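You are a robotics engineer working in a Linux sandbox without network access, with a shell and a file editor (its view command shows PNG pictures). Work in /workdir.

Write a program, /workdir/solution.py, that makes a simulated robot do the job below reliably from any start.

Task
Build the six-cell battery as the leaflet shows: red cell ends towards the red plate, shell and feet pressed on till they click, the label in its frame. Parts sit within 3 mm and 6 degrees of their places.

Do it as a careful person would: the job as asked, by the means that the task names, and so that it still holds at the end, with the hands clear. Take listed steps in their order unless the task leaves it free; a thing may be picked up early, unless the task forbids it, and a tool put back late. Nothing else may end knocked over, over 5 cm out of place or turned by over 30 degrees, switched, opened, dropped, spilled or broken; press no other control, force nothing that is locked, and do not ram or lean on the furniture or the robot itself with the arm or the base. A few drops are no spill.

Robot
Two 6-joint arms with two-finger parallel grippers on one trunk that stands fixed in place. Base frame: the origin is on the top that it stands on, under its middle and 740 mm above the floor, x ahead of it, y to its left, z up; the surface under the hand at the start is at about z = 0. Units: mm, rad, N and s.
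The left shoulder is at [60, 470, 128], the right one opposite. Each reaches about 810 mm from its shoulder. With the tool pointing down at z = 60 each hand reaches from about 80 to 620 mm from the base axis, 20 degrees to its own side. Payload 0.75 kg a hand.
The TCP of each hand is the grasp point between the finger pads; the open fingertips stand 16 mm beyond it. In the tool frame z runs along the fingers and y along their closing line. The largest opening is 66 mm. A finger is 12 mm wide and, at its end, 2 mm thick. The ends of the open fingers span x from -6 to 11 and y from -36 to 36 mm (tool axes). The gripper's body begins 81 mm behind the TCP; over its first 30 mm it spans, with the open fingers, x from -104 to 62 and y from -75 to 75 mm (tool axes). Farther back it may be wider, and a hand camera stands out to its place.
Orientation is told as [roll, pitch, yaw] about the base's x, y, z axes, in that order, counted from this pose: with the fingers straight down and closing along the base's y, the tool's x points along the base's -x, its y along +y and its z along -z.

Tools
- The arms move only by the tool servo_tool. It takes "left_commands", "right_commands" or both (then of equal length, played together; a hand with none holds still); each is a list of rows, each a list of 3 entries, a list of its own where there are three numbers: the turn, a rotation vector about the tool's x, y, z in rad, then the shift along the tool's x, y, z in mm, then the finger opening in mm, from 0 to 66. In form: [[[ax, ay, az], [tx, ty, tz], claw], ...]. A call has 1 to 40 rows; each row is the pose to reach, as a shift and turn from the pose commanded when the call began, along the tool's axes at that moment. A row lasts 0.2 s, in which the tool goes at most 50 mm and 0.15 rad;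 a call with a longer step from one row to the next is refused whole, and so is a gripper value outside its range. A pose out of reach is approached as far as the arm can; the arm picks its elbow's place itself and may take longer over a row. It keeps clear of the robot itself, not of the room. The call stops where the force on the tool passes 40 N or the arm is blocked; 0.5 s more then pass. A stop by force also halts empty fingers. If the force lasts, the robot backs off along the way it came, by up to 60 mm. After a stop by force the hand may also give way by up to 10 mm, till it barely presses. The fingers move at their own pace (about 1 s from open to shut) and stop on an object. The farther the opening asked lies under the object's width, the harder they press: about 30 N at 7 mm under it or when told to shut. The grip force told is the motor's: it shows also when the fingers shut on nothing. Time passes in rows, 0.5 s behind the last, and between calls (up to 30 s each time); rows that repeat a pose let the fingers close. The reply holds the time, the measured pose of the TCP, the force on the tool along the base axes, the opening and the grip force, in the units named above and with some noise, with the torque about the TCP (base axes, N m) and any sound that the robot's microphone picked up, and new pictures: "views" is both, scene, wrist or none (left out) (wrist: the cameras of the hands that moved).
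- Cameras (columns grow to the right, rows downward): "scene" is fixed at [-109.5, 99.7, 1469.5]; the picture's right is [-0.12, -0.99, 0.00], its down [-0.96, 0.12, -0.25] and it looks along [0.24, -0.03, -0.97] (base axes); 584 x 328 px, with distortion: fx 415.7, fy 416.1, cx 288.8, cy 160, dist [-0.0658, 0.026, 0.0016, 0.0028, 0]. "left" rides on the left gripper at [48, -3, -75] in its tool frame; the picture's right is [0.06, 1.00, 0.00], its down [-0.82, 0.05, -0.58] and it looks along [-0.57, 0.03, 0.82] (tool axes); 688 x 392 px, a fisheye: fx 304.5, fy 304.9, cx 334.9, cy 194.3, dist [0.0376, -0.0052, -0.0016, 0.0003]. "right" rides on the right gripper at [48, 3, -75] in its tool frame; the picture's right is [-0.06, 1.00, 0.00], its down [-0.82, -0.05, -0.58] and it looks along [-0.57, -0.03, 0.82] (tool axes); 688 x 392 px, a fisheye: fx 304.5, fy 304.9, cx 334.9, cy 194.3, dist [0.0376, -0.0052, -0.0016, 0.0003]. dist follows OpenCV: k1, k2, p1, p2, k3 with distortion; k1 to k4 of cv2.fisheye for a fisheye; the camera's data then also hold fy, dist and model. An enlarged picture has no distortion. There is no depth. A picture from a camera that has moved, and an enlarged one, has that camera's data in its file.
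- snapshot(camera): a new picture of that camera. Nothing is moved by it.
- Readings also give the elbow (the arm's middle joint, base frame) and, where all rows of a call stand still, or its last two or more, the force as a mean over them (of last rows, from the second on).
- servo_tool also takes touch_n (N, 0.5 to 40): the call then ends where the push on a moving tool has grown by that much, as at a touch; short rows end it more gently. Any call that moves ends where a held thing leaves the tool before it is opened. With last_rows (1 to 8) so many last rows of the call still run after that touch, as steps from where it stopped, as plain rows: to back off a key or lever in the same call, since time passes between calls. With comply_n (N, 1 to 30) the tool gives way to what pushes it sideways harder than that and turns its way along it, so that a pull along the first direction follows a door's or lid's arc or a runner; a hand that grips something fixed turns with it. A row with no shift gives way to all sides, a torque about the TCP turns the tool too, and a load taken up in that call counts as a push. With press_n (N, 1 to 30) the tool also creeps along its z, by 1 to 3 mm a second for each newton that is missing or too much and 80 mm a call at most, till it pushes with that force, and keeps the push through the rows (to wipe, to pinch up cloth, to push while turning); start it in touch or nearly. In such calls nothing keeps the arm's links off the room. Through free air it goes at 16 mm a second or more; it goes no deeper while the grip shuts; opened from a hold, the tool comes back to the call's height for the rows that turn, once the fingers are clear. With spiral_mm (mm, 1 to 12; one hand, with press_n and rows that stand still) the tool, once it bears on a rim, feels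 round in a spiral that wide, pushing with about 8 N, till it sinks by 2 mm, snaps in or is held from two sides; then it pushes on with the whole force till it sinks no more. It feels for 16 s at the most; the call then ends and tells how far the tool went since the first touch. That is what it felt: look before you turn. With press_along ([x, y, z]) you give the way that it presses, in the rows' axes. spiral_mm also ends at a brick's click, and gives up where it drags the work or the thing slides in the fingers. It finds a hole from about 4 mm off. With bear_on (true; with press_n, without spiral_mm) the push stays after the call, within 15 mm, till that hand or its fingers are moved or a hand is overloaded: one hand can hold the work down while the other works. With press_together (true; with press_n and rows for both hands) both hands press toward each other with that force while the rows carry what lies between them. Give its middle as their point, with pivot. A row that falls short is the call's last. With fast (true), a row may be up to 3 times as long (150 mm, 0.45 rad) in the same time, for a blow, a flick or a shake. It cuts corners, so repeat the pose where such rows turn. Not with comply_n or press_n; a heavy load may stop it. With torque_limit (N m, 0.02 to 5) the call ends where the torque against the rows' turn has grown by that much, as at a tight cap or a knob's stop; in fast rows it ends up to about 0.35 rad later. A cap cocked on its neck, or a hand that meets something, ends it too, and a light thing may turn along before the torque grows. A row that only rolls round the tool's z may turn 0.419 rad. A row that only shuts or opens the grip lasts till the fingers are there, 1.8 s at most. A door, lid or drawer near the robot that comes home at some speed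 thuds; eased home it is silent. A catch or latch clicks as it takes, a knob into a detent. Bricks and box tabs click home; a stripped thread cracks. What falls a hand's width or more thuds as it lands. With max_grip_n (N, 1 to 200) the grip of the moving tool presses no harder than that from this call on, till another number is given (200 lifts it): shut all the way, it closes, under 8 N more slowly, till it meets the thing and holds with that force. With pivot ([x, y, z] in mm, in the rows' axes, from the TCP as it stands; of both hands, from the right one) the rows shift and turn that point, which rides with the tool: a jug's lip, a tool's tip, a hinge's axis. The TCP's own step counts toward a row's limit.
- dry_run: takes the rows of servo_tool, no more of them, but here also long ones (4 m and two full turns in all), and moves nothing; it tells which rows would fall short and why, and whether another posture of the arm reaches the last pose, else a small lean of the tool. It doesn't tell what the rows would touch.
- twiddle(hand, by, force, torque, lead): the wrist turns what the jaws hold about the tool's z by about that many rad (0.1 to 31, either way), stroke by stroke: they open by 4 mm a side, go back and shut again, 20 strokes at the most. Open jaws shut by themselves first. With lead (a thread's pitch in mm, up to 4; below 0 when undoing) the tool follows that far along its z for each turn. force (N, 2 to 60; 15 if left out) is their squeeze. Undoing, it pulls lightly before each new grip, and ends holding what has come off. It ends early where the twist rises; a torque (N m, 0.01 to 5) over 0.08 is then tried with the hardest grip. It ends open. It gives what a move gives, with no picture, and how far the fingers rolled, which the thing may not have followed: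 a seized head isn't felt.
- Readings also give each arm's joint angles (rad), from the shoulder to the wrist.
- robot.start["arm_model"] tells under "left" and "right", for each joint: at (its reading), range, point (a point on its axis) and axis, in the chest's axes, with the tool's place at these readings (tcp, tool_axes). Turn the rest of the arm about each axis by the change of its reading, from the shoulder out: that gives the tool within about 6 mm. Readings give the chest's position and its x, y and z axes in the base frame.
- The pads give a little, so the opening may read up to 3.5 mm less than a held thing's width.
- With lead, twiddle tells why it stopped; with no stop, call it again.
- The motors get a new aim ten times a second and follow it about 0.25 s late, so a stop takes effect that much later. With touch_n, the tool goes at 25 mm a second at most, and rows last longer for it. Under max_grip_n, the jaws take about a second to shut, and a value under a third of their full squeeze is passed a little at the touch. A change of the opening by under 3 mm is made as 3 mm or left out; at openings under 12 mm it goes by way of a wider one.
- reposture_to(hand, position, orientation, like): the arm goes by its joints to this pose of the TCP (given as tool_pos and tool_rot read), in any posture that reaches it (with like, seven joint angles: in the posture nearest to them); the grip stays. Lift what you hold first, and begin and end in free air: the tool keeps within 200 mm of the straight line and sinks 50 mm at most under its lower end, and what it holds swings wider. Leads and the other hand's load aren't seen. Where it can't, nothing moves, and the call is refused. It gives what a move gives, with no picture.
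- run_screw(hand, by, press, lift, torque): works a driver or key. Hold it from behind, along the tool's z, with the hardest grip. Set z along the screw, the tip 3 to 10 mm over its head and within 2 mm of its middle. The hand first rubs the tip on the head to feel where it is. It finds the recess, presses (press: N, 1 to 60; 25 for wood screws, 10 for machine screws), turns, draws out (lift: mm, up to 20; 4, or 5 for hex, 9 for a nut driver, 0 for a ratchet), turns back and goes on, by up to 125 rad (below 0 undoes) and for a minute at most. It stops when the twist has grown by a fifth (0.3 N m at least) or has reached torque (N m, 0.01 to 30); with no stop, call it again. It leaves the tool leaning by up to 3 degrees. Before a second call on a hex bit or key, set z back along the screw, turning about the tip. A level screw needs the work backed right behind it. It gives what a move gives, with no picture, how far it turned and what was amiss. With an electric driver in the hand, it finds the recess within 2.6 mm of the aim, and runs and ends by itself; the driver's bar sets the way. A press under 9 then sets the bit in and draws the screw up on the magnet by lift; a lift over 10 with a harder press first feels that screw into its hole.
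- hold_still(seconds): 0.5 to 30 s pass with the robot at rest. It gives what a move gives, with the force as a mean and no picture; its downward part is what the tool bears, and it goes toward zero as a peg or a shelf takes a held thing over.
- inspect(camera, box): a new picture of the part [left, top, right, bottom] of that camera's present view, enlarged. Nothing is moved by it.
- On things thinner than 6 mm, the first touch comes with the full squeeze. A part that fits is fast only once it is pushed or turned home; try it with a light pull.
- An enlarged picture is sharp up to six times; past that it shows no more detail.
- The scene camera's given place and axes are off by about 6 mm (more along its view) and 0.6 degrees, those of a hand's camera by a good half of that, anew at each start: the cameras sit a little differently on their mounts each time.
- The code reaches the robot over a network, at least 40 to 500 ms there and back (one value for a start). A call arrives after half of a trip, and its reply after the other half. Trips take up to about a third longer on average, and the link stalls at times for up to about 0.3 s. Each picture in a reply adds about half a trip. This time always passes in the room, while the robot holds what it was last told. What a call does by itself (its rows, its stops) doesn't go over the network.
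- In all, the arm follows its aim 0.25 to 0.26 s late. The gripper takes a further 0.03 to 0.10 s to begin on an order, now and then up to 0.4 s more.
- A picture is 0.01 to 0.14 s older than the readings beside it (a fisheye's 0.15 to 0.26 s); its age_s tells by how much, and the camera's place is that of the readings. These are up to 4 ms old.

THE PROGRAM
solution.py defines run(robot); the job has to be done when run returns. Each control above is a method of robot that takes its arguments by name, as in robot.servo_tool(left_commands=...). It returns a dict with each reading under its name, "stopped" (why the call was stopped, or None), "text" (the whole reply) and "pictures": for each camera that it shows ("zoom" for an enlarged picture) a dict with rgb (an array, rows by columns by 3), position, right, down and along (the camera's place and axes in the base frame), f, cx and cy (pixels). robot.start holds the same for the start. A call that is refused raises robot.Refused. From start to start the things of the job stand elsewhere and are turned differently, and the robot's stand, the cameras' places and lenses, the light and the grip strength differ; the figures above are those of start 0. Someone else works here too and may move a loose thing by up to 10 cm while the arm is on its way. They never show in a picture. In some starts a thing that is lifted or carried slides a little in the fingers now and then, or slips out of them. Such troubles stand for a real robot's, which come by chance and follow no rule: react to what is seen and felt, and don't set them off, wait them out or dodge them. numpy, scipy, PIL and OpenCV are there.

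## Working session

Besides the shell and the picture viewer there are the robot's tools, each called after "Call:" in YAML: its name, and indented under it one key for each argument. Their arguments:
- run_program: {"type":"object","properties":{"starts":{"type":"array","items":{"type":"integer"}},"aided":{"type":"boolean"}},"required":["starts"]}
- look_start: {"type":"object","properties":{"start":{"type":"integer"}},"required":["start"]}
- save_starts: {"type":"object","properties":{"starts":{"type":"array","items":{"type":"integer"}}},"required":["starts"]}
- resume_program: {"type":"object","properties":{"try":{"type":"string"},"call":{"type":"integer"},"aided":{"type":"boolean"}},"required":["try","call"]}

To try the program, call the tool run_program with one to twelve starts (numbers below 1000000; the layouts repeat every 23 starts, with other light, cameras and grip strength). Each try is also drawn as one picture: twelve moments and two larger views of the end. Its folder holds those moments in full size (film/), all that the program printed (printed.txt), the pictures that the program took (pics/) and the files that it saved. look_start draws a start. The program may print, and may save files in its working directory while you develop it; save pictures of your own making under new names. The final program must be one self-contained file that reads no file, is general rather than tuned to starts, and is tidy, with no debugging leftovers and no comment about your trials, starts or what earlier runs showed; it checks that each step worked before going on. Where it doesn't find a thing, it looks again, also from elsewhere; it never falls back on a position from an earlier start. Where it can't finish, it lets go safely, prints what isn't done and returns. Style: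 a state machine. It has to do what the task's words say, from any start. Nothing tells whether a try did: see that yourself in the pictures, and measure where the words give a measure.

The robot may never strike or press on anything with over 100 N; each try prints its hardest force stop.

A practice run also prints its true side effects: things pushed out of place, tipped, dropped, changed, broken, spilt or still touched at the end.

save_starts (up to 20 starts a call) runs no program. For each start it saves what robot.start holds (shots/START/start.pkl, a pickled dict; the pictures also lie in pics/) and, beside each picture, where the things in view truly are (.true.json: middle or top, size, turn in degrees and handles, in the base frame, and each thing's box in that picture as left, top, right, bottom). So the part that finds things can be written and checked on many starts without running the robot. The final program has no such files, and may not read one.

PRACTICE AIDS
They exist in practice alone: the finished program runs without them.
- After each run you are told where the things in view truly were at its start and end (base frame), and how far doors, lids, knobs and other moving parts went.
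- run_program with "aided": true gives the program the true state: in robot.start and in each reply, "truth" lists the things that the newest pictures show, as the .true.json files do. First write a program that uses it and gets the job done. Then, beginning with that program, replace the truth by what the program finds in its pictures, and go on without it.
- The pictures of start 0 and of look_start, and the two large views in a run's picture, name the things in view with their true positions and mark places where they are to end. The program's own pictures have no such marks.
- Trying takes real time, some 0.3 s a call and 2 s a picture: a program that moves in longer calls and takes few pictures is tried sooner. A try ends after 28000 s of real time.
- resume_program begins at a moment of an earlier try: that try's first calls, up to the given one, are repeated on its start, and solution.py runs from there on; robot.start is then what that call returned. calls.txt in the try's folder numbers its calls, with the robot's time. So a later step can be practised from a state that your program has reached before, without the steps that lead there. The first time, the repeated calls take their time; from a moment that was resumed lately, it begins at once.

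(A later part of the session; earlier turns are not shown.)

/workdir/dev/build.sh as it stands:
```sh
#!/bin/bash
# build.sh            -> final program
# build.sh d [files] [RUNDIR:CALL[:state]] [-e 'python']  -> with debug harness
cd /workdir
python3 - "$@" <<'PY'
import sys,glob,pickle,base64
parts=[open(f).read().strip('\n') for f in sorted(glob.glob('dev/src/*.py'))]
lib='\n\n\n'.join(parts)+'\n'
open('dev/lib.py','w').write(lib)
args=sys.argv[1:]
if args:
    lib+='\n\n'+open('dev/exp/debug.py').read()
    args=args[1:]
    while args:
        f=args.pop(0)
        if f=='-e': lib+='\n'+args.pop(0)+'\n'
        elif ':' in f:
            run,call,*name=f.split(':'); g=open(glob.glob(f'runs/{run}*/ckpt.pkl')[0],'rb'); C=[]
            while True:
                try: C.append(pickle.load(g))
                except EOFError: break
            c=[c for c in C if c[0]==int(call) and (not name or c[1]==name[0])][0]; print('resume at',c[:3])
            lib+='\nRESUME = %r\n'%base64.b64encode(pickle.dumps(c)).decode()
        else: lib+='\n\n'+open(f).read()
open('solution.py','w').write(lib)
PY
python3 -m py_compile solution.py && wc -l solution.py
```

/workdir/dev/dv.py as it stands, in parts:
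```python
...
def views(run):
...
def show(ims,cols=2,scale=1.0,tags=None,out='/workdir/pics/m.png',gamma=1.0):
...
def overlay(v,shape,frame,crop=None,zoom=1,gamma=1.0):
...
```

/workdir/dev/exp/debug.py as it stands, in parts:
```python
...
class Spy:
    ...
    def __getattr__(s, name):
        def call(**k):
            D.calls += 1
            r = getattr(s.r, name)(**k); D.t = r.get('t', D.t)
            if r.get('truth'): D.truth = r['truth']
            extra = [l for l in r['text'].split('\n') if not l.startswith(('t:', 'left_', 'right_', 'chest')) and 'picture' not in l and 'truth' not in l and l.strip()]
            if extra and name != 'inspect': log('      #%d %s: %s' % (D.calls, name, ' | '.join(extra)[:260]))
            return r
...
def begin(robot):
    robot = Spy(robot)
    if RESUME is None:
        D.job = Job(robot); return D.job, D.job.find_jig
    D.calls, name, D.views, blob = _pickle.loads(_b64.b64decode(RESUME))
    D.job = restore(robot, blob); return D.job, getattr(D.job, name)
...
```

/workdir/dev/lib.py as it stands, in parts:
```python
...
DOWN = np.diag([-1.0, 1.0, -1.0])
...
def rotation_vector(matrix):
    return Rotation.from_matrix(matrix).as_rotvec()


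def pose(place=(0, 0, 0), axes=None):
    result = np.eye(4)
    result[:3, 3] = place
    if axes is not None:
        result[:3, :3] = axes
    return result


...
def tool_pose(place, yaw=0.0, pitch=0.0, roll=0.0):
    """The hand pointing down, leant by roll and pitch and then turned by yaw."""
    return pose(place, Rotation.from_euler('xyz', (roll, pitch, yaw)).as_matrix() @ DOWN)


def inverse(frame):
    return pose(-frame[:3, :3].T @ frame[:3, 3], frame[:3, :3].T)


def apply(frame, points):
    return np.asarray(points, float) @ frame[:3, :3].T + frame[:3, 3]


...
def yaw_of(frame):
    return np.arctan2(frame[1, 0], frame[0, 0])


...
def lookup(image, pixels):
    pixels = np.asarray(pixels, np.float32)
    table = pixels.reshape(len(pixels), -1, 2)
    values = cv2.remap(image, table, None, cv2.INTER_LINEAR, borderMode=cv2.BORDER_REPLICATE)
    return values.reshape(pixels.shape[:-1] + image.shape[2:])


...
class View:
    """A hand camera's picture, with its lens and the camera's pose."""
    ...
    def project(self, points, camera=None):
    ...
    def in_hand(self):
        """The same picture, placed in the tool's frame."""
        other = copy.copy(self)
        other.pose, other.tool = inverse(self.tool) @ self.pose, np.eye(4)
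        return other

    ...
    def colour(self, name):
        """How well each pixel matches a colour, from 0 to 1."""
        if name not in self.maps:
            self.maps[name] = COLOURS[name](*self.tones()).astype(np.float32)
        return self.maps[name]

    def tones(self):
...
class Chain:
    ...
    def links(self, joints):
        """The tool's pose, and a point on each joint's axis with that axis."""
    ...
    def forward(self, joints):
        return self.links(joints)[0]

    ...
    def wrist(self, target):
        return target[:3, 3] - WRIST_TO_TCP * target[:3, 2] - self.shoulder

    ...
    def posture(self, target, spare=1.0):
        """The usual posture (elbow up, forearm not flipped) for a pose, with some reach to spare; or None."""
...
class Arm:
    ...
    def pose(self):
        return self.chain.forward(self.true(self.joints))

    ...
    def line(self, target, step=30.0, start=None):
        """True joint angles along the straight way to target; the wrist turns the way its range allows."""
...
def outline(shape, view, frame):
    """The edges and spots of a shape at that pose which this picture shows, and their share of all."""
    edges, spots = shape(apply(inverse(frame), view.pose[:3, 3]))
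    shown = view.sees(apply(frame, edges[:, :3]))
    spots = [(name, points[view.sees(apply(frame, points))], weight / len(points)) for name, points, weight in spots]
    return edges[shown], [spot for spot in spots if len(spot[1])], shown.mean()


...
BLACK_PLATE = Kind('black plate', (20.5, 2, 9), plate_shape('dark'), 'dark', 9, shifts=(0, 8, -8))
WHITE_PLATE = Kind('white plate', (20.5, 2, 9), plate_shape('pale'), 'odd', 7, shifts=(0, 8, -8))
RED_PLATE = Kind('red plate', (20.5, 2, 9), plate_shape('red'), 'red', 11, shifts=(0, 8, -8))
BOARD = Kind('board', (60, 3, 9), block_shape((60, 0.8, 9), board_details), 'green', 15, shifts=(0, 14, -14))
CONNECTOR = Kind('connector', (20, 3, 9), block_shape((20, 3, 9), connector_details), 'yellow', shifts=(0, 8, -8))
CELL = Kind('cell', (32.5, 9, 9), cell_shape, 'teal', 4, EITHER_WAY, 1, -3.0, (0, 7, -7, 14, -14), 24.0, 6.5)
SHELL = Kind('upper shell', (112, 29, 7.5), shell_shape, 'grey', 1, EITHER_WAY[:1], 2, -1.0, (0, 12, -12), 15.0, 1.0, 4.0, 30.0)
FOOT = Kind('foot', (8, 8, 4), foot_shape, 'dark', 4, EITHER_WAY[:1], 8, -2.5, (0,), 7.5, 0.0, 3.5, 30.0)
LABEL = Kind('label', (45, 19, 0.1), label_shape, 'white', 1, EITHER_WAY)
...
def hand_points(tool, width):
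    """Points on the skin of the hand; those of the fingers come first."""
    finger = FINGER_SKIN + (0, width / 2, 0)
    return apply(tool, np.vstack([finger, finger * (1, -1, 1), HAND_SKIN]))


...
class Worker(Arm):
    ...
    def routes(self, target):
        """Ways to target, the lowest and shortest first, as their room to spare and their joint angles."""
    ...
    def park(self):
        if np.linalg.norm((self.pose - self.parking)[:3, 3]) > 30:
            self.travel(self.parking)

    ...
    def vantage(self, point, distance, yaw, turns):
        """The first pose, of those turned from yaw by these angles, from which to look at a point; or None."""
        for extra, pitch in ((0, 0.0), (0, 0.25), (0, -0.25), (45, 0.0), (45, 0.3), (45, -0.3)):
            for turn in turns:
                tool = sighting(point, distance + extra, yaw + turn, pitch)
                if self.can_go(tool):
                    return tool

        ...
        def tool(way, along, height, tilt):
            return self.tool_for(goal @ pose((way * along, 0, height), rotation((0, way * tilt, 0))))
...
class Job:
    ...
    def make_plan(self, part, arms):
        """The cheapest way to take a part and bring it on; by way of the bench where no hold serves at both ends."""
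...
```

```bash
cd /workdir && wc runs/020_start11/log.txt && head -130 runs/020_start11/log.txt | cut -c1-220
```

```text
  753  9750 57869 runs/020_start11/log.txt
#0 t0 cpu0 find_jig 
      #2 servo_tool: left joints allow a turn about the tool's z of: [3.316, -2.618]
      #4 servo_tool: right joints allow a turn about the tool's z of: [2.094, -3.84]
      #5 snapshot: taken
      #6 servo_tool: right joints allow a turn about the tool's z of: [1.745, -4.189]
      #7 snapshot: taken
      #8 servo_tool: right joints allow a turn about the tool's z of: [2.793, -3.142]
      #9 snapshot: taken
      #10 servo_tool: right joints allow a turn about the tool's z of: [3.491, -2.443]
      #11 snapshot: taken
      #12 servo_tool: right joints allow a turn about the tool's z of: [2.443, -3.491]
      #13 snapshot: taken
      #14 servo_tool: right joints allow a turn about the tool's z of: [1.047, -4.887]
      #15 snapshot: taken
      #16 servo_tool: right joints allow a turn about the tool's z of: [0.873, -5.236]
      #17 snapshot: taken
      #18 servo_tool: right joints allow a turn about the tool's z of: [2.443, -3.665]
      #19 servo_tool: right joints allow a turn about the tool's z of: [2.443, -3.665]
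    grip r 22 -> 22.3
      #22 servo_tool: right joints allow a turn about the tool's z of: [2.443, -3.665]
      #25 servo_tool: right joints allow a turn about the tool's z of: [2.618, -3.316]
      #26 servo_tool: left joints allow a turn about the tool's z of: [3.84, -2.094]
      #27 snapshot: taken
      #28 servo_tool: left joints allow a turn about the tool's z of: [3.84, -2.094]
      #29 snapshot: taken
      #30 servo_tool: left joints allow a turn about the tool's z of: [4.014, -2.094]
      #31 snapshot: taken
      #32 servo_tool: left joints allow a turn about the tool's z of: [2.967, -2.967]
      #33 snapshot: taken
      #34 servo_tool: left joints allow a turn about the tool's z of: [2.269, -3.84]
      #35 snapshot: taken
      #36 servo_tool: left joints allow a turn about the tool's z of: [2.443, -3.491]
      #37 snapshot: taken
      #38 servo_tool: left joints allow a turn about the tool's z of: [3.142, -2.967]
      #39 snapshot: taken
      #40 servo_tool: left joints allow a turn about the tool's z of: [4.538, -1.396]
      #41 snapshot: taken
      #42 servo_tool: left joints allow a turn about the tool's z of: [4.712, -1.222]
      #43 snapshot: taken
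      #44 servo_tool: left joints allow a turn about the tool's z of: [3.491, -2.443]
      #45 servo_tool: left joints allow a turn about the tool's z of: [3.491, -2.443]
    grip l 22 -> 22.2
      #48 servo_tool: left joints allow a turn about the tool's z of: [3.491, -2.443]
    jig [276.1 100.    0. ] -89.94 views [9, 6] fingers [2, 2] med 0.12 rms 0.18
#50 t83 cpu3 survey 
      #51 servo_tool: left joints allow a turn about the tool's z of: [4.014, -1.92]
      #52 snapshot: taken
      #53 servo_tool: left joints allow a turn about the tool's z of: [3.84, -2.094]
      #54 snapshot: taken
      #55 servo_tool: left joints allow a turn about the tool's z of: [3.665, -2.269]
      #56 snapshot: taken
      #57 servo_tool: left joints allow a turn about the tool's z of: [3.142, -2.793]
      #58 snapshot: taken
      #59 servo_tool: left joints allow a turn about the tool's z of: [2.967, -2.967]
      #60 snapshot: taken
      #61 servo_tool: left joints allow a turn about the tool's z of: [3.142, -2.793]
      #62 servo_tool: right joints allow a turn about the tool's z of: [1.92, -4.014]
      #63 snapshot: taken
      #64 servo_tool: right joints allow a turn about the tool's z of: [2.094, -3.84]
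      #65 snapshot: taken
      #66 servo_tool: right joints allow a turn about the tool's z of: [2.269, -3.84]
      #67 snapshot: taken
      #68 servo_tool: right joints allow a turn about the tool's z of: [2.793, -3.142]
      #69 snapshot: taken
      #70 servo_tool: right joints allow a turn about the tool's z of: [2.967, -2.967]
      #71 snapshot: taken
    parts label 1.24 (476 111), black plate 0.65 (378 312), black plate 0.92 (379 367), red plate 0.91 (379 415), connector 0.96 (282 -201), cell 1.08 (105 114), cell 1.06 (100 290), cell 0.76 (199 529), cell 0.69 (167 1
#71 t116 cpu16 refine 
      #72 servo_tool: right joints allow a turn about the tool's z of: [0.175, -5.76]
      #73 snapshot: taken
      #74 servo_tool: right joints allow a turn about the tool's z of: [0.175, -5.76]
      #75 snapshot: taken
      #76 servo_tool: right joints allow a turn about the tool's z of: [1.745, -4.189]
      #77 snapshot: taken
      #78 servo_tool: right joints allow a turn about the tool's z of: [3.316, -2.618]
      #79 snapshot: taken
      #80 servo_tool: right joints allow a turn about the tool's z of: [3.491, -2.618]
      #81 snapshot: taken
      #82 servo_tool: right joints allow a turn about the tool's z of: [4.712, -1.222]
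      #83 snapshot: taken
      #84 servo_tool: right joints allow a turn about the tool's z of: [2.618, -3.316]
      #85 servo_tool: right joints allow a turn about the tool's z of: [2.618, -3.316]
      #86 servo_tool: left joints allow a turn about the tool's z of: [5.585, -0.524]
      #87 snapshot: taken
      #88 servo_tool: left joints allow a turn about the tool's z of: [5.411, -0.524]
      #89 snapshot: taken
      #90 servo_tool: left joints allow a turn about the tool's z of: [4.014, -2.094]
      #91 snapshot: taken
      #92 servo_tool: left joints allow a turn about the tool's z of: [2.443, -3.491]
      #93 snapshot: taken
      #94 servo_tool: left joints allow a turn about the tool's z of: [2.269, -3.665]
      #95 snapshot: taken
      #96 servo_tool: left joints allow a turn about the tool's z of: [1.047, -4.887]
      #97 snapshot: taken
    jig [275.8  99.2   0. ] -90.06 views [15, 12] fingers [2, 2] med 0.14 rms 0.31
#97 t194 cpu19 fetch black plate [-105.   -4.]
    plan left 0.2 at [379.1 367.7  11.1] hold [0.  0.  2.5] lean 0.00 
      #98 servo_tool: left joints allow a turn about the tool's z of: [1.047, -4.887]
      #99 servo_tool: left joints allow a turn about the tool's z of: [3.491, -2.443]
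      #100 servo_tool: left joints allow a turn about the tool's z of: [4.014, -1.92]
    fit locate v[44] 1.19 (0.70 1.00) moved [-2.2  1.3  1.8  0.7 -0.4 -0.2] vs truth [ 2.4 -0.2 -1.2] tilt 0
    plan left 0.2 at [379.4 364.8  13.8] hold [0.  0.  2.5] lean 0.00 
      #102 servo_tool: left joints allow a turn about the tool's z of: [3.316, -2.793]
    fit fetch v[44, 45] 1.15 (0.66 0.99) moved [-0.3 -0.3  0.9 -0.1  0.4  0.4] each ['1.15', '1.16'] vs truth [ 2.1 -0.5 -0.3] tilt 0
      #104 servo_tool: left joints allow a turn about the tool's z of: [3.316, -2.793]
    grip l 14.0 -> 13.8
      #105 servo_tool: left joints allow a turn about the tool's z of: [3.316, -2.793]
    settle l [-0.1 -0.9  0.9 -0.1  0.1  0.1] #105
      #106 servo_tool: left joints allow a turn about the tool's z of: [3.316, -2.793]
      #107 servo_tool: left joints allow a turn about the tool's z of: [3.316, -2.793]
      #108 servo_tool: left joints allow a turn about the tool's z of: [3.316, -2.793]
    settle l [ 0.7 -0.   0.5 -0.  -0.1 -0. ] #108
      #109 servo_tool: left joints allow a turn about the tool's z of: [3.316, -2.793]
    grip l 0 -> 2.9
      #110 servo_tool: left joints allow a turn about the tool's z of: [3.316, -2.793]
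#110 t223 cpu20 insert black plate [-105.   -4.]
      #111 servo_tool: left joints allow a turn about the tool's z of: [3.84, -2.094]
    fit measure_load v[46] 1.02 (0.62 0.81) moved [ 0.1  0.1  0.1  0.  -0.   0. ]
      #113 servo_tool: left joints allow a turn about the tool's z of: [3.84, -2.094]
      #114 servo_tool: left joints allow a turn about the tool's z of: [3.84, -2.094]
      #115 servo_tool: left joints allow a turn about the tool's z of: [3.84, -2.094]
      #116 servo_tool: left joints allow a turn about the tool's z of: [3.84, -2.094]
    settle l [ 0.4  0.5 -0.4 -0.   0.   0. ] #116
      #117 servo_tool: left joints allow a turn about the tool's z of: [3.84, -2.094]
      #118 servo_tool: left joints allow a turn about the tool's z of: [3.84, -2.094]
      #119 servo_tool: left joints allow a turn about the tool's z of: [3.84, -2.094]
      #120 servo_tool: left joints allow a turn about the tool's z of: [3.84, -2.094]
      #121 servo_tool: left joints allow a turn about the tool's z of: [3.84, -2.094]
    descend [-0.3 -0.1 -0.2] F [ 0.2 -1.6  0.9] #121
      #122 servo_tool: left joints allow a turn about the tool's z of: [3.84, -2.094]
```

```bash
cd /workdir && sed -i "s/and 'truth' not in l and l.strip()\]/and 'truth' not in l and 'joints allow' not in l and l.strip() not in ('', 'taken')]/" dev/exp/debug.py && grep -v "joints allow a turn about the tool's z of: \[[-0-9., ]*\]$\|snapshot: taken" runs/020_start11/log.txt | sed 's/ \+/ /g; s/\[ /\[/g' > /tmp/l.txt; grep "parts" /tmp/l.txt; awk '/^#110/,0' /tmp/l.txt | grep -v "settle\|grip . 1\|grip . 2" | cut -c1-170 | head -150
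```

```text
 parts label 1.24 (476 111), black plate 0.65 (378 312), black plate 0.92 (379 367), red plate 0.91 (379 415), connector 0.96 (282 -201), cell 1.08 (105 114), cell 1.06 (100 290), cell 0.76 (199 529), cell 0.69 (167 115), cell 1.01 (251 569), cell 1.09 (461 421), cell 0.57 (694 634), cell 1.13 (380 133), upper shell 1.18 (363 -153), upper shell 0.50 (711 -389), foot 0.62 (391 469), foot 0.63 (366 470), foot 1.29 (137 -132), foot 1.17 (476 -69) | leaflet True
 parts label 1.24 (476 111), red plate 0.91 (379 415), connector 0.96 (282 -201), cell 1.08 (105 114), cell 1.06 (100 290), cell 0.76 (199 529), cell 0.69 (167 115), cell 1.01 (251 569), cell 1.09 (461 421), cell 0.57 (694 634), cell 1.13 (380 133), upper shell 1.18 (363 -153), upper shell 0.50 (711 -389), foot 1.29 (137 -132), foot 1.17 (476 -69), white plate 0.61 (274 314) T, white plate 0.58 (271 355) T, white plate 0.62 (334 273), white plate 0.60 (315 313) T, white plate 0.58 (315 354) T, white plate 0.71 (377 366) T, white plate 0.69 (488 285), white plate 0.75 (378 315), white plate 0.59 (414 320), white plate 0.58 (314 423), white plate 0.55 (318 456) T, white plate 0.73 (378 468) | leaflet True
 parts label 1.24 (476 111), connector 0.96 (282 -201), cell 1.08 (105 114), cell 1.06 (100 290), cell 0.76 (199 529), cell 1.01 (251 569), cell 1.09 (461 421), cell 0.57 (694 634), cell 1.13 (380 133), upper shell 1.18 (363 -153), upper shell 0.50 (711 -389), foot 1.29 (137 -132), foot 1.17 (476 -69), white plate 0.61 (274 314) T, white plate 0.58 (271 355) T, white plate 0.62 (334 273), white plate 0.60 (315 313) T, white plate 0.58 (315 354) T, white plate 0.71 (377 366) T, white plate 0.69 (488 285), white plate 0.59 (414 320), white plate 0.58 (314 423), white plate 0.55 (318 456) T, board 0.98 (167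 97) | leaflet True
#110 t223 cpu20 insert black plate [-105. -4.]
 fit measure_load v[46] 1.02 (0.62 0.81) moved [0.1 0.1 0.1 0. -0. 0. ]
 descend [-0.3 -0.1 -0.2] F [0.2 -1.6 0.9] #121
#123 t242 cpu20 check black plate [-105. -4.]
 fit check v[47, 48] 0.83 (0.57 0.52) moved [-0.4 0.1 -0.1 1.7 -0. 0.1] each ['0.71', '0.95'] vs truth [1.4 -0.7 -0.1] tilt 0
 grip l 0 -> 0.0
 descend [-0.6 -0.1 -0.3] F [0. 0.8 0.1] #135
#136 t264 cpu21 search white plate [-35. -4.]
 parts label 1.24 (476 111), red plate 0.91 (379 415), connector 0.96 (282 -201), cell 1.08 (105 114), cell 1.06 (100 290), cell 0.76 (199 529), cell 0.69 (167 115), cell
#141 t276 cpu23 fetch white plate [-35. -4.]
 plan left 0.2 at [378.4 468.1 15.3] hold [0. 0. 2.5] lean 0.00 
 fit locate v[51] 0.78 (0.52 0.61) moved [-1.1 1.3 -1.2 -9.2 -1.3 1.5] vs truth [2.4 1.7 -0.8] tilt 0
 plan left 0.3 at [379.4 466.7 14.2] hold [0. 0. 2.5] lean 0.00 
 fit fetch v[51, 52] 0.75 (0.47 0.64) moved [-1.2 -0.4 3.2 -0.2 2.6 -0. ] each ['0.75', '0.82'] vs truth [1.2 0.7 2.3] tilt 0
 grip l 0 -> 2.9
#152 t298 cpu24 insert white plate [-35. -4.]
 fit measure_load v[53] 0.73 (0.60 0.28) moved [-0.1 0. -1. -0. -0.5 0.2]
 descend [-0.2 0.4 0.2] F [1. -1.6 1. ] #159
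#161 t312 cpu25 check white plate [-35. -4.]
 fit check v[54, 55] 0.86 (0.59 0.56) moved [0.3 0.5 0.3 1.9 1. 0.3] each ['0.94', '0.80'] vs truth [1.1 -0.3 0.3] tilt 0
 grip l 0 -> 0.0
 descend [0.9 0.1 0.1] F [0.8 -0.4 1.4] #173
#174 t334 cpu25 fetch white plate [35. -4.]
 plan left 0.3 at [378.3 315.5 12.5] hold [0. 0. 2.5] lean 0.00 
 fit locate v[56] 0.89 (0.65 0.49) moved [-1. 0.4 1.4 1.7 -0.3 0.1] vs truth [2.3 -0.9 -1.1] tilt 0
 plan left 0.3 at [379.3 315.1 13.9] hold [0. 0. 2.5] lean 0.00 
 fit fetch v[56, 57] 0.87 (0.60 0.55) moved [-0.3 -0.3 1.3 0. 0.6 0.3] each ['0.86', '0.89'] vs truth [2. -1.3 0.1] tilt 0
 grip l 0 -> 2.9
#187 t358 cpu26 insert white plate [35. -4.]
 fit measure_load v[58] 0.81 (0.66 0.31) moved [0.6 0.1 -0.7 0. -1.6 -0. ]
 descend [0.1 -0.5 -0.6] F [2.5 -4.9 1. ] #195
#197 t373 cpu27 check white plate [35. -4.]
 fit check v[59, 60] 0.88 (0.58 0.60) moved [-0.9 0.2 -0.7 1.6 0.8 0.2] each ['0.93', '0.83'] vs truth [0.9 -0.6 -0.7] tilt 0
 grip l 0 -> 0.0
 descend [-0.1 0.7 -0.1] F [-1.7 3.5 -1.9] #206
#207 t391 cpu27 fetch red plate [105. -4.]
 plan left 0.3 at [379.1 415.4 11.9] hold [0. 0. 2.5] lean 0.00 
 fit locate v[61] 1.19 (0.70 1.00) moved [0.6 0.5 2.1 1.7 3.7 0.1] vs truth [2.6 0. -0.9] tilt 0
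 plan left 0.3 at [379.6 416. 14.1] hold [0. 0. 2.5] lean 0.00 
 fit fetch v[61, 62] 1.04 (0.56 1.00) moved [-0.4 -0.7 2.4 0.6 0.2 0.6] each ['1.08', '1.04'] vs truth [2.1 -0.7 1.4] tilt 0
 grip l 0 -> 2.9
#219 t415 cpu28 insert red plate [105. -4.]
 fit measure_load v[63] 1.15 (0.70 0.91) moved [-0.4 0. -0.5 -0. 2.2 0.1]
 descend [-0.1 -0. 0.1] F [0.9 -0.3 -0.3] #231
#233 t437 cpu29 check red plate [105. -4.]
 fit check v[64, 65] 0.99 (0.53 0.92) moved [0.5 -0.2 -0.4 -0.3 0.3 0.2] each ['1.04', '0.94'] vs truth [1.2 -1. -0.4] tilt 0
 grip l 0 -> 0.0
 descend [-0.4 1.5 -1.1] F [-1. 1.1 -0.1] #243
#244 t457 cpu30 search board [-30. 22.2]
 parts label 1.24 (476 111), connector 0.96 (282 -201), cell 1.08 (105 114), cell 1.06 (100 290), cell 0.76 (199 529), cell 1.01 (251 569), cell 1.09 (461 421), cell 0.57
#274 t526 cpu31 fetch board [-30. 22.2]
 plan left 2.2 at [167.7 97.3 6.2] hold [14. 0. 2.5] lean 0.00 
 fit locate v[78] 0.87 (0.49 0.78) moved [-0.9 -1.8 -0.8 0.2 -2. 0.1] vs truth [2.4 -2. -3.5] tilt 0
 plan left 2.2 at [169.4 96. 5.5] hold [14. 0. 2.5] lean 0.00 
 fit fetch v[78, 79] 0.74 (0.42 0.72) moved [-1.7 -0.8 3.1 0.6 -0. -0.1] each ['0.76', '0.80'] vs truth [1.8 -0.2 -0.4] tilt 0
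 grip l 0 -> 4.3
#285 t548 cpu33 insert board [-30. 22.2]
 fit measure_load v[80] 0.84 (0.50 0.75) moved [1.6 0.2 -2.3 0.1 -0.3 -0. ]
 descend [0.1 0.2 -0.4] F [0. -0.5 -0.5] #296
#298 t567 cpu33 check board [-30. 22.2]
 fit check v[81, 82] 0.88 (0.46 0.86) moved [-0. 0.6 -1.9 0.9 1.2 -0.2] each ['0.91', '0.87'] vs truth [1.6 -1.8 -1.9] tilt 0
 grip l 0 -> 0.0
 descend [0.1 1.1 -0.2] F [-1. 0.8 0.9] #309
#310 t588 cpu34 fetch connector [70. 22.2]
 plan right 0.2 at [282.8 -201.9 12. ] hold [0. 0. 2.5] lean 0.00 
 fit locate v[83] 1.07 (0.77 0.60) moved [-0.3 1.2 2.2 2.5 3.8 -0.3] vs truth [1.9 1. -0.8] tilt 0
 plan right 0.2 at [281.9 -201. 14.2] hold [0. 0. 2.5] lean 0.00 
 fit fetch v[83, 84] 1.02 (0.63 0.79) moved [-0.6 -0.6 1.3 -1.3 0.1 0.4] each ['0.89', '1.17'] vs truth [1.6 0.2 0.4] tilt 0
 grip r 0 -> 5.0
#325 t616 cpu36 insert connector [70. 22.2]
 fit measure_load v[85] 1.12 (0.69 0.88) moved [0.4 0.1 -0.7 0.1 0.2 -0.1]
 descend [0. 0.4 2.6] F [-1.5 -3.6 0.2] #337
 fit measure_load v[86] 1.13 (0.73 0.80) moved [-0.1 0.1 0.3 0.1 0.3 -0. ]
 descend [-0.2 0.3 3.3] F [1.1 1.6 4.9] #348
 fit measure_load v[87] 1.12 (0.73 0.78) moved [-0. -0. 0. 0. 0. 0.]
 descend [-0.1 0.1 3.1] F [-3.3 -7.7 -1.3] #357
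 fit measure_load v[88] 1.11 (0.72 0.78) moved [-0. -0. -0. 0. 0.1 -0. ]
 descend [-0.3 0.1 7. ] F [-0.8 -2.1 3.2] #365
 fit measure_load v[89] 1.08 (0.70 0.77) moved [0.2 -0. -0.2 0. -0.3 -0.1]
 descend [0.4 -0.2 1.2] F [3.3 6.7 0.1] #383
#385 t698 cpu37 check connector [70. 22.2]
 fit check v[90, 91] 1.13 (0.68 0.98) moved [0.5 0.2 3.7 3.6 1.4 0.2] each ['1.17', '1.16'] vs truth [0.7 -0.3 0.7] tilt 0
 grip r 0 -> 0.0
 descend [-0.1 1.2 2.5] F [2.2 6.1 4.1] #396
 push 8 [-0. -0.6 0.4] F [1.8 1.8 12.1] #397
#398 t720 cpu38 fetch cell [70. 7.]
 plan left 16.0 at [105.5 114.5 10. ] hold [0. 0. -3.] lean 0.00 
 fit locate v[92] 1.19 (0.71 0.99) moved [0.6 0.6 -2.2 -0.1 -4.3 0.8] vs truth [1.9 -0.1 -1.3] tilt 0
 plan left 16.0 at [105.9 113.9 7.7] hold [0. 0. -3.] lean 0.00 
 fit fetch v[92, 93] 1.08 (0.58 0.99) moved [0.1 -0.2 0.2 -0. -0.1 -0. ] each ['1.14', '1.02'] vs truth [1.6 -0.1 -1.1] tilt 0
 grip l 0 -> 16.9
#411 t755 cpu39 insert cell [70. 7.]
 fit measure_load v[94] 1.10 (0.60 1.00) moved [0.1 0. 0.7 -0. -0.5 0. ]
 descend [-0.9 1.8 0.4] F [-2.9 4.4 -2.7] #416
 descend [0.1 0.5 0.3] F [-1.7 4.3 -1.4] #420
#422 t772 cpu40 check cell [70. 7.]
 fit check v[95, 96] 1.14 (0.65 0.99) moved [-1.2 0.5 0.3 0. -1.5 -0.2] each ['1.08', '1.20'] vs truth [1.2 0.4 0.3] tilt 11
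 descend [-1.1 -1. 0.5] F [0.6 0.1 -1.1] #434
 push 8 [-0.9 0.4 -1.4] F [0.7 -3.2 8.2] #435
#436 t799 cpu41 fetch cell [70. -15.]
 plan left 0.6 at [380.3 133.7 11.4] hold [0. 0. -3.] lean 0.00 
 fit locate v[97] 1.15 (0.65 0.99) moved [0.8 0.3 -0.6 0. 1.7 -0.7] vs truth [1. -1.5 1.8] tilt 0
 plan left 0.6 at [380. 134.5 10.8] hold [0. 0. -3.] lean 0.00 
 fit fetch v[97, 98] 1.11 (0.62 0.99) moved [0.6 -0.4 -1.3 -0. -1.5 0.6] each ['1.13', '1.11'] vs truth [1.4 -1. 0.5] tilt 0
 grip l 0 -> 16.9
#447 t826 cpu42 insert cell [70. -15.]
 fit measure_load v[99] 1.14 (0.72 0.86) moved [0.4 0. 0.2 -0. 1.9 -0. ]
 descend [0.1 0.5 0.5] F [-1.2 2.5 -1.3] #455
 descend [0. 1. -0.4] F [-1.9 3.1 -1.1] #459
#461 t854 cpu43 check cell [70. -15.]
 fit check v[100, 101] 1.11 (0.67 0.89) moved [-0.9 0.5 0.1 -0. 1.4 0.2] each ['1.06', '1.17'] vs truth [1.3 -0.9 0.1] tilt 11
 descend [0.9 -0.1 -1.4] F [1.5 -2.9 -0.4] #472
#473 t875 cpu43 fetch cell [0. 7.]
 plan left 15.5 at [100.2 290.2 10.4] hold [0. 0. -3.] lean 0.00 
 fit locate v[102] 1.18 (0.69 1.00) moved [-0.5 -1.4 -0.8 0.1 -4.6 -0.9] vs truth [1.3 -2.9 0.6] tilt 0
 plan left 15.5 at [101.3 289.1 9.6] hold [0. 0. -3.] lean 0.00 
 fit fetch v[102, 103] 1.09 (0.60 1.00) moved [0. 0.5 1.6 -0. 0.8 -0.2] each ['1.15', '1.05'] vs truth [0.9 -2.7 2.2] tilt 0
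 grip l 0 -> 16.9
#486 t902 cpu45 insert cell [0. 7.]
 fit measure_load v[104] 1.16 (0.68 1.00) moved [1.1 0.1 -0.9 -0. 2.9 -0. ]
 descend [0. 1. 0.] F [-2. 3.5 -1.1] #492
 descend [-0.5 0.7 0.5] F [-1.3 3.4 -1.7] #495
#497 t925 cpu45 check cell [0. 7.]
 fit check v[105, 106] 1.10 (0.61 0.99) moved [-1. 0.8 0. -0. 1.1 0.3] each ['0.99', '1.23'] vs truth [1.5 -0.8 0. ] tilt 11
 descend [-0.1 -0.1 -0.1] F [0.8 0.7 -1.1] #509
#510 t947 cpu46 fetch cell [0. -15.]
 plan left 1.5 at [461.4 421.9 8.9] hold [7. 0. -3.] lean 0.00 
 fit locate v[107] 1.17 (0.69 1.00) moved [2.6 0.8 0.1 0.1 -4.2 -1.4] vs truth [1.3 -1.5 -0.2] tilt 168
 plan left 2.0 at [460.3 419.5 8.8] hold [0. 0. -2.3] lean 0.15 
 fit fetch v[107, 108] 1.15 (0.65 1.00) moved [0. 0.2 0.3 -0. -0.1 -0. ] each ['1.17', '1.13'] vs truth [1.4 -1.7 0.1] tilt 168
 grip l 0 -> 16.9
#523 t971 cpu47 insert cell [0. -15.]
 fit measure_load v[109] 1.03 (0.66 0.77) moved [-1. 0.1 -1.1 0. 2.1 0.2]
 descend [0.3 0.4 -0.3] F [-0.3 -0.1 0.1] #530
 descend [0.3 0.3 0.1] F [0. 0. -0.9] #534
#536 t994 cpu48 check cell [0. -15.]
 fit check v[110, 111] 1.18 (0.74 0.89) moved [-0.5 0.6 -0.2 0. 0.3 0.1] each ['1.24', '1.12'] vs truth [1.4 -0.3 -0.2] tilt 169
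 descend [0.4 -0.7 0.5] F [-0.7 1.5 0. ] #549
 push 8 [-0.9 1.2 -1.9] F [2.4 -4.1 11.2] #550
#551 t1019 cpu48 fetch cell [-70. 7.]
 plan left 15.1 at [251.9 569.1 8.4] hold [0. 0. -3.] lean 0.00 
 fit locate v[112] 1.21 (0.72 0.99) moved [0.4 -1.7 1.1 -0. 1.6 0. ] vs truth [1.5 0.5 0.5] tilt 39
 plan left 15.1 at [253.5 568.5 9.5] hold [0. 0. -3.] lean 0.00 
 fit fetch v[112, 113] 1.14 (0.65 0.99) moved [-0.1 -0.2 0.5 0. 0. -0.1] each ['1.19', '1.09'] vs truth [1.6 0.4 1. ] tilt 39
 grip l 0 -> 16.9
#564 t1048 cpu49 insert cell [-70. 7.]
 fit measure_load v[114] 1.13 (0.63 1.00) moved [-0.2 0.1 0.7 -0. 0.3 -0.1]
 descend [-0.3 0.1 -1. ] F [-2.1 1.8 -1.5] #571
 descend [1. -0.6 0.7] F [1.2 -1.4 1.1] #575
#577 t1073 cpu50 check cell [-70. 7.]
```

```bash
cd /workdir && tail -12 /tmp/l.txt | cut -c1-200; cat >> dev/dv.py <<'EOF'
KINDS_BY_NAME={k.name:k for k in (CELL,BLACK_PLATE,WHITE_PLATE,RED_PLATE,BOARD,CONNECTOR,FOOT,SHELL,LABEL)}
def records(path):
    f=open(glob.glob(path)[0],'rb')
    while True:
        try: yield pickle.load(f)
        except EOFError: return
def rundir(run): return f'/workdir/runs/{run}' if '_' in run else f'/workdir/runs/{run}*'
def load(run,ids=None):
    out={}
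    for d in records(rundir(run)+'/views.pkl'):
        if ids is None or d['id'] in ids:
            v=View.__new__(View); v.maps={}; v.__dict__.update(d); v.rgb=cv2.imdecode(d['rgb'],1); out[d['id']]=v
    return out
def fits(run): return list(records(rundir(run)+'/fits.pkl'))
def six(T): return np.r_[T[:3, 3], np.degrees(rotation_vector(T[:3, :3]))]
EOF
cat > dev/sv.py <<'EOF'
# sv.py RUN "[view ids]" scale cols [raw]: views with the last fit made on them
from dv import *
I=list(eval(sys.argv[2])); sc=float(sys.argv[3]) if len(sys.argv)>3 else .45; cols=int(sys.argv[4]) if len(sys.argv)>4 else 4
V=load(sys.argv[1],I); F=fits(sys.argv[1]) if len(sys.argv)<6 else []; ims=[]
for i in I:
    f=[f for f in F if i in f['ids']]; v=V[i]
    ims.append(overlay(v.in_hand() if f[-1]['hand'] else v,KINDS_BY_NAME[f[-1]['kind']].shape,f[-1]['pose'],gamma=.8) if f else v.rgb)
show(ims,cols,sc,['%d %s'%(i,V[i].tag) for i in I])
EOF
cd dev && python3 sv.py 020 "[49,50,51,52,56,53]" .62 3 raw
```

```text
 descend [-0.3 0.1 -1. ] F [-2.1 1.8 -1.5] #571
 descend [1. -0.6 0.7] F [1.2 -1.4 1.1] #575
 grip l 22.9 -> 22.5
#577 t1073 cpu50 check cell [-70. 7.]
 fit check v[115, 116] 1.17 (0.68 1.00) moved [-0.1 0.8 0.8 -0. 1.7 0.3] each ['1.05', '1.30'] vs truth [1.7 -0.7 0.8] tilt 34
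 grip l 10 -> 10.3
 settle l [0.2 -0.6 1.7 -0.1 -0.1 -0.1] #583
 descend [0.2 0.2 0.5] F [-0.2 -0.1 0. ] #588
#589 t1094 cpu51 fetch cell [-70. -15.]
 plan left 1.4 at [199.4 529.5 9.3] hold [-7. 0. -3.] lean 0.00 
 !! Trouble('the left arm fell short') <- fetch side_view travel follow
#591 t1100 cpu51 recover cell [-70. -15.]
```

View /workdir/pics/m.png

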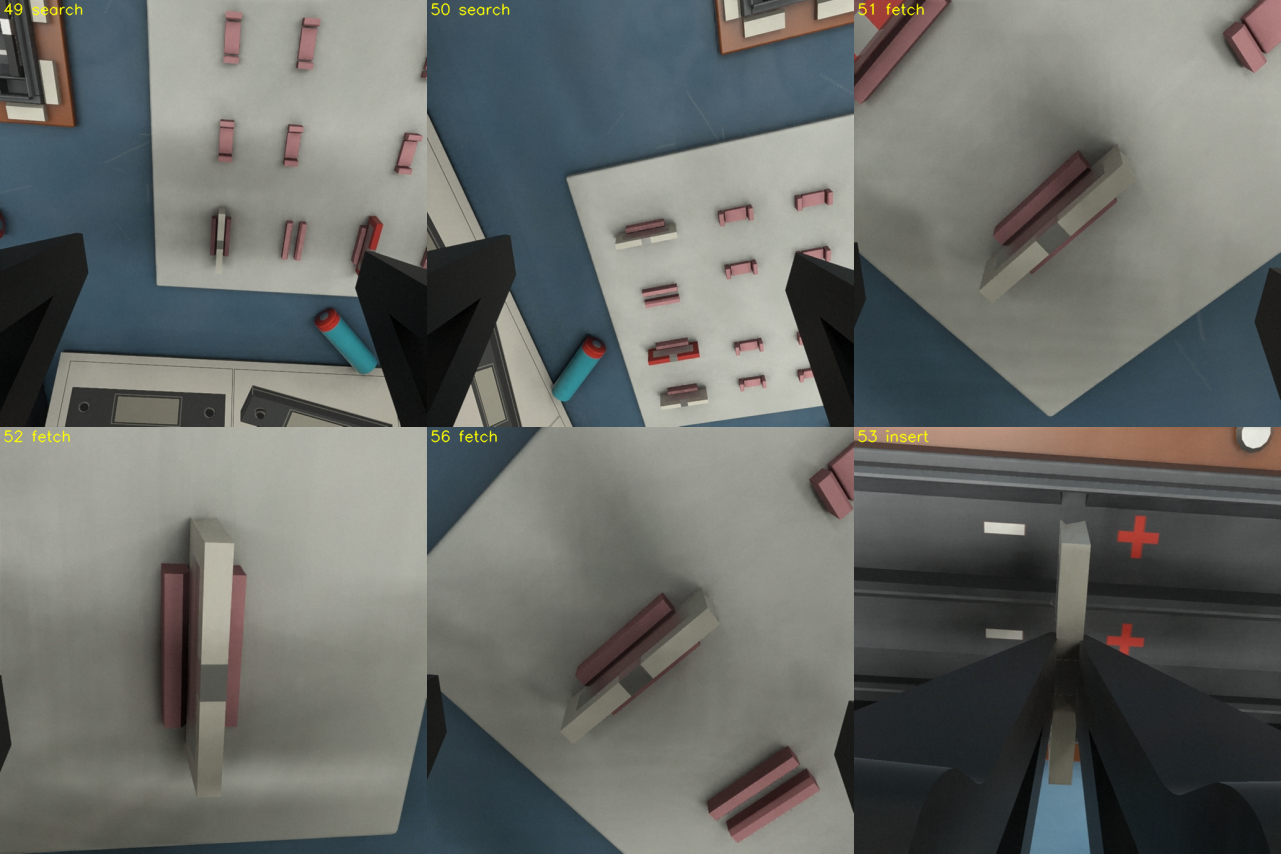

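```bash
cd /workdir/dev && cat > t20.py <<'EOF'
from dv import *
V=load('020',[49,50,51,52,53,54,55,56,57,58]); F=fits('020')
for f in F:
    if f['kind']=='white plate' and f['caller']!='locate':
        for i in f['ids']:
            if i not in V: continue
            v=V[i].in_hand() if f['hand'] else V[i]
            e,sp,_=outline(WHITE_PLATE.shape,v,f['pose']); T=np.dstack(v.tones())
            print(i,f['caller'],[np.median(lookup(T,v.project(apply(f['pose'],p))),0) for n,p,w in sp],'tab',lookup(T,v.project(apply(f['pose'],[(0,0,9)])))[0])
EOF
python3 t20.py; grep -A3 "^#589" /workdir/runs/020_start11/log.txt | cut -c1-400; tail -4 /workdir/runs/020_start11/log.txt | cut -c1-400; tail -3 ../runs/020_start11/calls.txt
```

```text
51 fetch [array([  0.03,  -0.11, 118.35,   1.08])] tab [ 0.02 -0.05 80.87  0.77]
52 fetch [array([  0.04,  -0.09, 144.72,   1.2 ])] tab [ 0.02 -0.06 81.55  0.77]
53 measure_load [array([ 0.04, -0.12, 81.64,  1.9 ])] tab [ 0.03 -0.12 21.72  0.67]
54 check [array([  0.03,  -0.1 , 138.05,   2.8 ])] tab [ 0.02 -0.07 68.88  1.75]
55 check [array([ 0.03, -0.09, 62.62,  1.23]), array([  0.03,  -0.09, 137.  ,   2.43])] tab [ 0.02 -0.06 86.19  1.58]
56 fetch [array([ 0.03, -0.09, 81.81,  0.83]), array([  0.03,  -0.1 , 114.67,   1.13])] tab [ 0.01 -0.08 55.3   0.59]
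57 fetch [array([  0.03,  -0.1 , 120.41,   1.18])] tab [ 0.02 -0.07 57.89  0.67]
58 measure_load [array([ 0.03, -0.11, 86.39,  1.96])] tab [ 0.02 -0.12 23.17  0.68]
#589 t1094 cpu51 fetch cell [-70. -15.]
    plan left 1.4 at [199.4 529.5   9.3] hold [-7.  0. -3.] lean 0.00 
      #590 servo_tool: left joints allow a turn about the tool's z of: [2.269, -3.665]
      #591 servo_tool: left hand out of reach, approached as far as the arm can: row 14 (row 14: the arm would meet the robot's body; short by 21.0 mm and 0.052 rad) | left joints allow a turn about the tool's z of: [0.0, -1.396]
      #590 servo_tool: left joints allow a turn about the tool's z of: [2.269, -3.665]
      #591 servo_tool: left hand out of reach, approached as far as the arm can: row 14 (row 14: the arm would meet the robot's body; short by 21.0 mm and 0.052 rad) | left joints allow a turn about the tool's z of: [0.0, -1.396]
  !! Trouble('the left arm fell short') <- fetch side_view travel follow
#591 t1100 cpu51 recover cell [-70. -15.]
589 1093.8 s servo_tool
590 1096.0 s servo_tool
591 1099.5 s servo_tool
```

```bash
cd /workdir/dev && cat >> dv.py <<'EOF'
def job_at(run,call,name=None):
    import zlib,io,lib
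    c=[c for c in records(rundir(run)+'/ckpt.pkl') if c[0]==call and name in (None,c[1])][0]
    class U(pickle.Unpickler):
        def persistent_load(s,i): return None if i=='robot' else getattr(lib,i[6:]) if i.startswith('class') else KINDS_BY_NAME[i[5:]]
    return U(io.BytesIO(zlib.decompress(c[3]))).load()
EOF
cat > t21.py <<'EOF'
from dv import *
J=job_at('020',589,'fetch'); a=J.arms[0]; p=J.make_plan(J.part,J.arms); tool=p.frame@p.hold
v=a.vantage(J.part.place,142,yaw_of(tool@pose(axes=DOWN)),(0.8,-0.8)); print(six(v), a.chain.wrist(v), a.chain.posture(v))
for room,path in a.routes(v):
    print(room)
    for j in path[-8:]:
        T=a.chain.forward(j); P=hand_points(T,66)-a.chain.shoulder*(1,1,0); d=np.hypot(P[:,0],P[:,1]); print(T[:3,3],j,P[d.argmin()],a.chain.links(j)[1][2]-a.chain.shoulder)
    break
V=load('020',[49,50,51,52,56,57])
for i,v in V.items():
    T=np.dstack(v.tones()); m=(v.colour('white')>.2)|(v.colour('pale')>.5); print(i,np.percentile(T[m][:,:2]*100,[5,50,95],axis=0).T.ravel())
ims=[np.clip(128+V[i].tones()[1]*-1500-90,0,255).astype(np.uint8) for i in V]; show(ims,3,.45)
EOF
python3 t21.py
```

```text
[196.57 531.09  66.74  44.31 174.46   0.  ] [136.57  61.09 138.74] [-0.42 -0.57  2.65 -0.    1.06 -0.92]
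14.73556360418479
[236.63 362.6   72.  ] [ 0.55 -0.36  2.48 -0.    1.01 -0.44] [123.95 -67.59 171.83] [-41.38  25.33 302.  ]
[229.96 390.68  72.  ] [ 0.44 -0.43  2.54 -0.    1.03 -0.47] [114.23 -43.97 171.86] [-63.55  29.86 297.7 ]
[223.28 418.76  72.  ] [ 0.31 -0.49  2.58 -0.    1.05 -0.52] [104.89 -20.58 171.89] [-85.46  27.03 292.44]
[216.6  446.84  72.  ] [ 0.15 -0.55  2.62 -0.    1.07 -0.6 ] [ 95.94   2.61 171.92] [-104.16   15.6   287.16]
[209.93 474.93  72.  ] [-0.03 -0.58  2.64 -0.    1.09 -0.69] [ 79.78 -39.43 176.91] [-115.63   -3.63  283.15]
[203.24 503.    72.  ] [-0.23 -0.6   2.65 -0.    1.09 -0.81] [ 77.03 -16.94 176.95] [-116.4   -26.68  281.59]
[196.56 531.09  72.  ] [-0.42 -0.58  2.64 -0.    1.09 -0.92] [ 74.74   5.9  177.  ] [-105.9   -47.25  283.03]
[196.57 531.09  66.74] [-0.42 -0.57  2.65 -0.    1.06 -0.92] [ 74.74   5.9  171.74] [-102.58  -45.77  284.5 ]
49 [ 0.52  1.47  3.63 -7.78 -5.15 -4.36]
50 [ 0.49  1.5   3.69 -7.75 -4.83 -4.2 ]
51 [ 0.86  1.43  2.69 -7.92 -5.81 -4.6 ]
52 [ 1.06  1.48  3.23 -8.47 -6.2  -4.81]
56 [ 0.5   1.37  2.58 -7.75 -5.7  -4.45]
57 [ 0.68  1.39  2.89 -8.35 -5.89 -4.84]
```

View /workdir/pics/m.png

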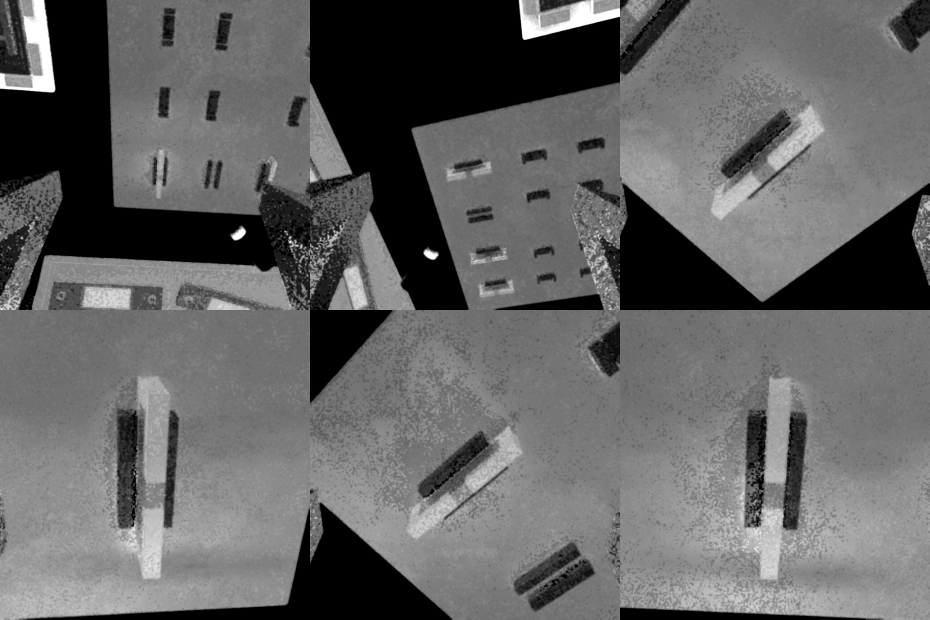

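```bash
cd /workdir && cat > dev/exp/e8.py <<'EOF'
def run(robot):
    job, _ = begin(robot); a = job.arms[0]; a.park(); job.arms[1].park(); out = []
    origin = inverse(a.chain.forward(a.command)); rng = np.random.default_rng(0)
    for k in range(260):
        r, b, z = rng.uniform(120, 230), rng.uniform(-1.7, 0.9), rng.choice([25, 25, 50, 72, 110])
        T = tool_pose((60 + r * np.cos(b), 470 + r * np.sin(b), z), b + rng.uniform(-2.7, 2.7), rng.choice([0, 0, .15, -.15, .3, -.3]))
        j = a.chain.posture(T, 0)
        if j is None: continue
        steps = [origin @ a.chain.forward(q) for q in a.line(T, 100)[::3] + [j]]
        r = robot.dry_run(left_commands=[[rotation_vector(s[:3, :3]).tolist(), s[:3, 3].tolist(), 30.] for s in steps])
        out.append((T, j, len(steps), r['text'], {k: v for k, v in r.items() if k != 'text'}))
    _pickle.dump(out, open('log.pkl', 'wb'))
EOF
dev/build.sh d dev/exp/e8.py
```

```text
1853 solution.py
```

Call:
run_program:
  starts: [11]
  aided: true

```text
start 11: the program ran to its end; ended at 37 s after 255 calls; force stops 0; side effects: none; picture: runs/021_start11/film.png
truly, at the start (base frame, mm): round cell middle [200.0, 518.0, 14.0], turned -74.0 degrees; round cell middle [459.0, 421.0, 9.0], turned -135.0 degrees; round cell middle [252.0, 568.0, 9.0], turned 54.0 degrees; round cell middle [104.0, 114.0, 9.0], turned -110.0 degrees; round cell middle [379.0, 136.0, 9.0], turned 92.0 degrees; round cell middle [100.0, 292.0, 9.0], turned 68.0 degrees; black contact plate middle [377.0, 365.0, 15.0], turned -90.0 degrees; white contact plate middle [377.0, 465.0, 15.0], turned -90.0 degrees; white contact plate middle [377.0, 315.0, 15.0], turned -90.0 degrees; red contact plate middle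 [377.0, 415.0, 15.0], turned -90.0 degrees; green protection board middle [167.0, 98.0, 9.0], turned -99.0 degrees; yellow connector middle [280.0, -202.0, 15.0], turned -156.0 degrees; rating label middle [474.0, 110.0, 75.0], turned -92.0 degrees; upper shell middle [362.0, -157.0, 16.0], turned -108.0 degrees; rubber foot middle [475.0, -69.0, 4.0], turned 150.0 degrees; rubber foot middle [134.0, -132.0, 4.0], turned 143.0 degrees
truly, at the end (base frame, mm): round cell middle [200.0, 518.0, 14.0], turned -74.0 degrees; round cell middle [459.0, 421.0, 9.0], turned -135.0 degrees; round cell middle [252.0, 568.0, 9.0], turned 54.0 degrees; round cell middle [104.0, 114.0, 9.0], turned -110.0 degrees; round cell middle [379.0, 136.0, 9.0], turned 92.0 degrees; round cell middle [100.0, 292.0, 9.0], turned 68.0 degrees; black contact plate middle [377.0, 365.0, 15.0], turned -90.0 degrees; white contact plate middle [377.0, 465.0, 15.0], turned -90.0 degrees; white contact plate middle [377.0, 315.0, 15.0], turned -90.0 degrees; red contact plate middle [377.0, 415.0, 15.0], turned -90.0 degrees; green protection board middle [167.0, 98.0, 9.0], turned -99.0 degrees; yellow connector middle [280.0, -202.0, 15.0], turned -156.0 degrees; rating label middle [474.0, 110.0, 75.0], turned -92.0 degrees; upper shell middle [362.0, -157.0, 16.0], turned -108.0 degrees; rubber foot middle [475.0, -69.0, 4.0], turned 150.0 degrees; rubber foot middle [134.0, -132.0, 4.0], turned 143.0 degrees
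```

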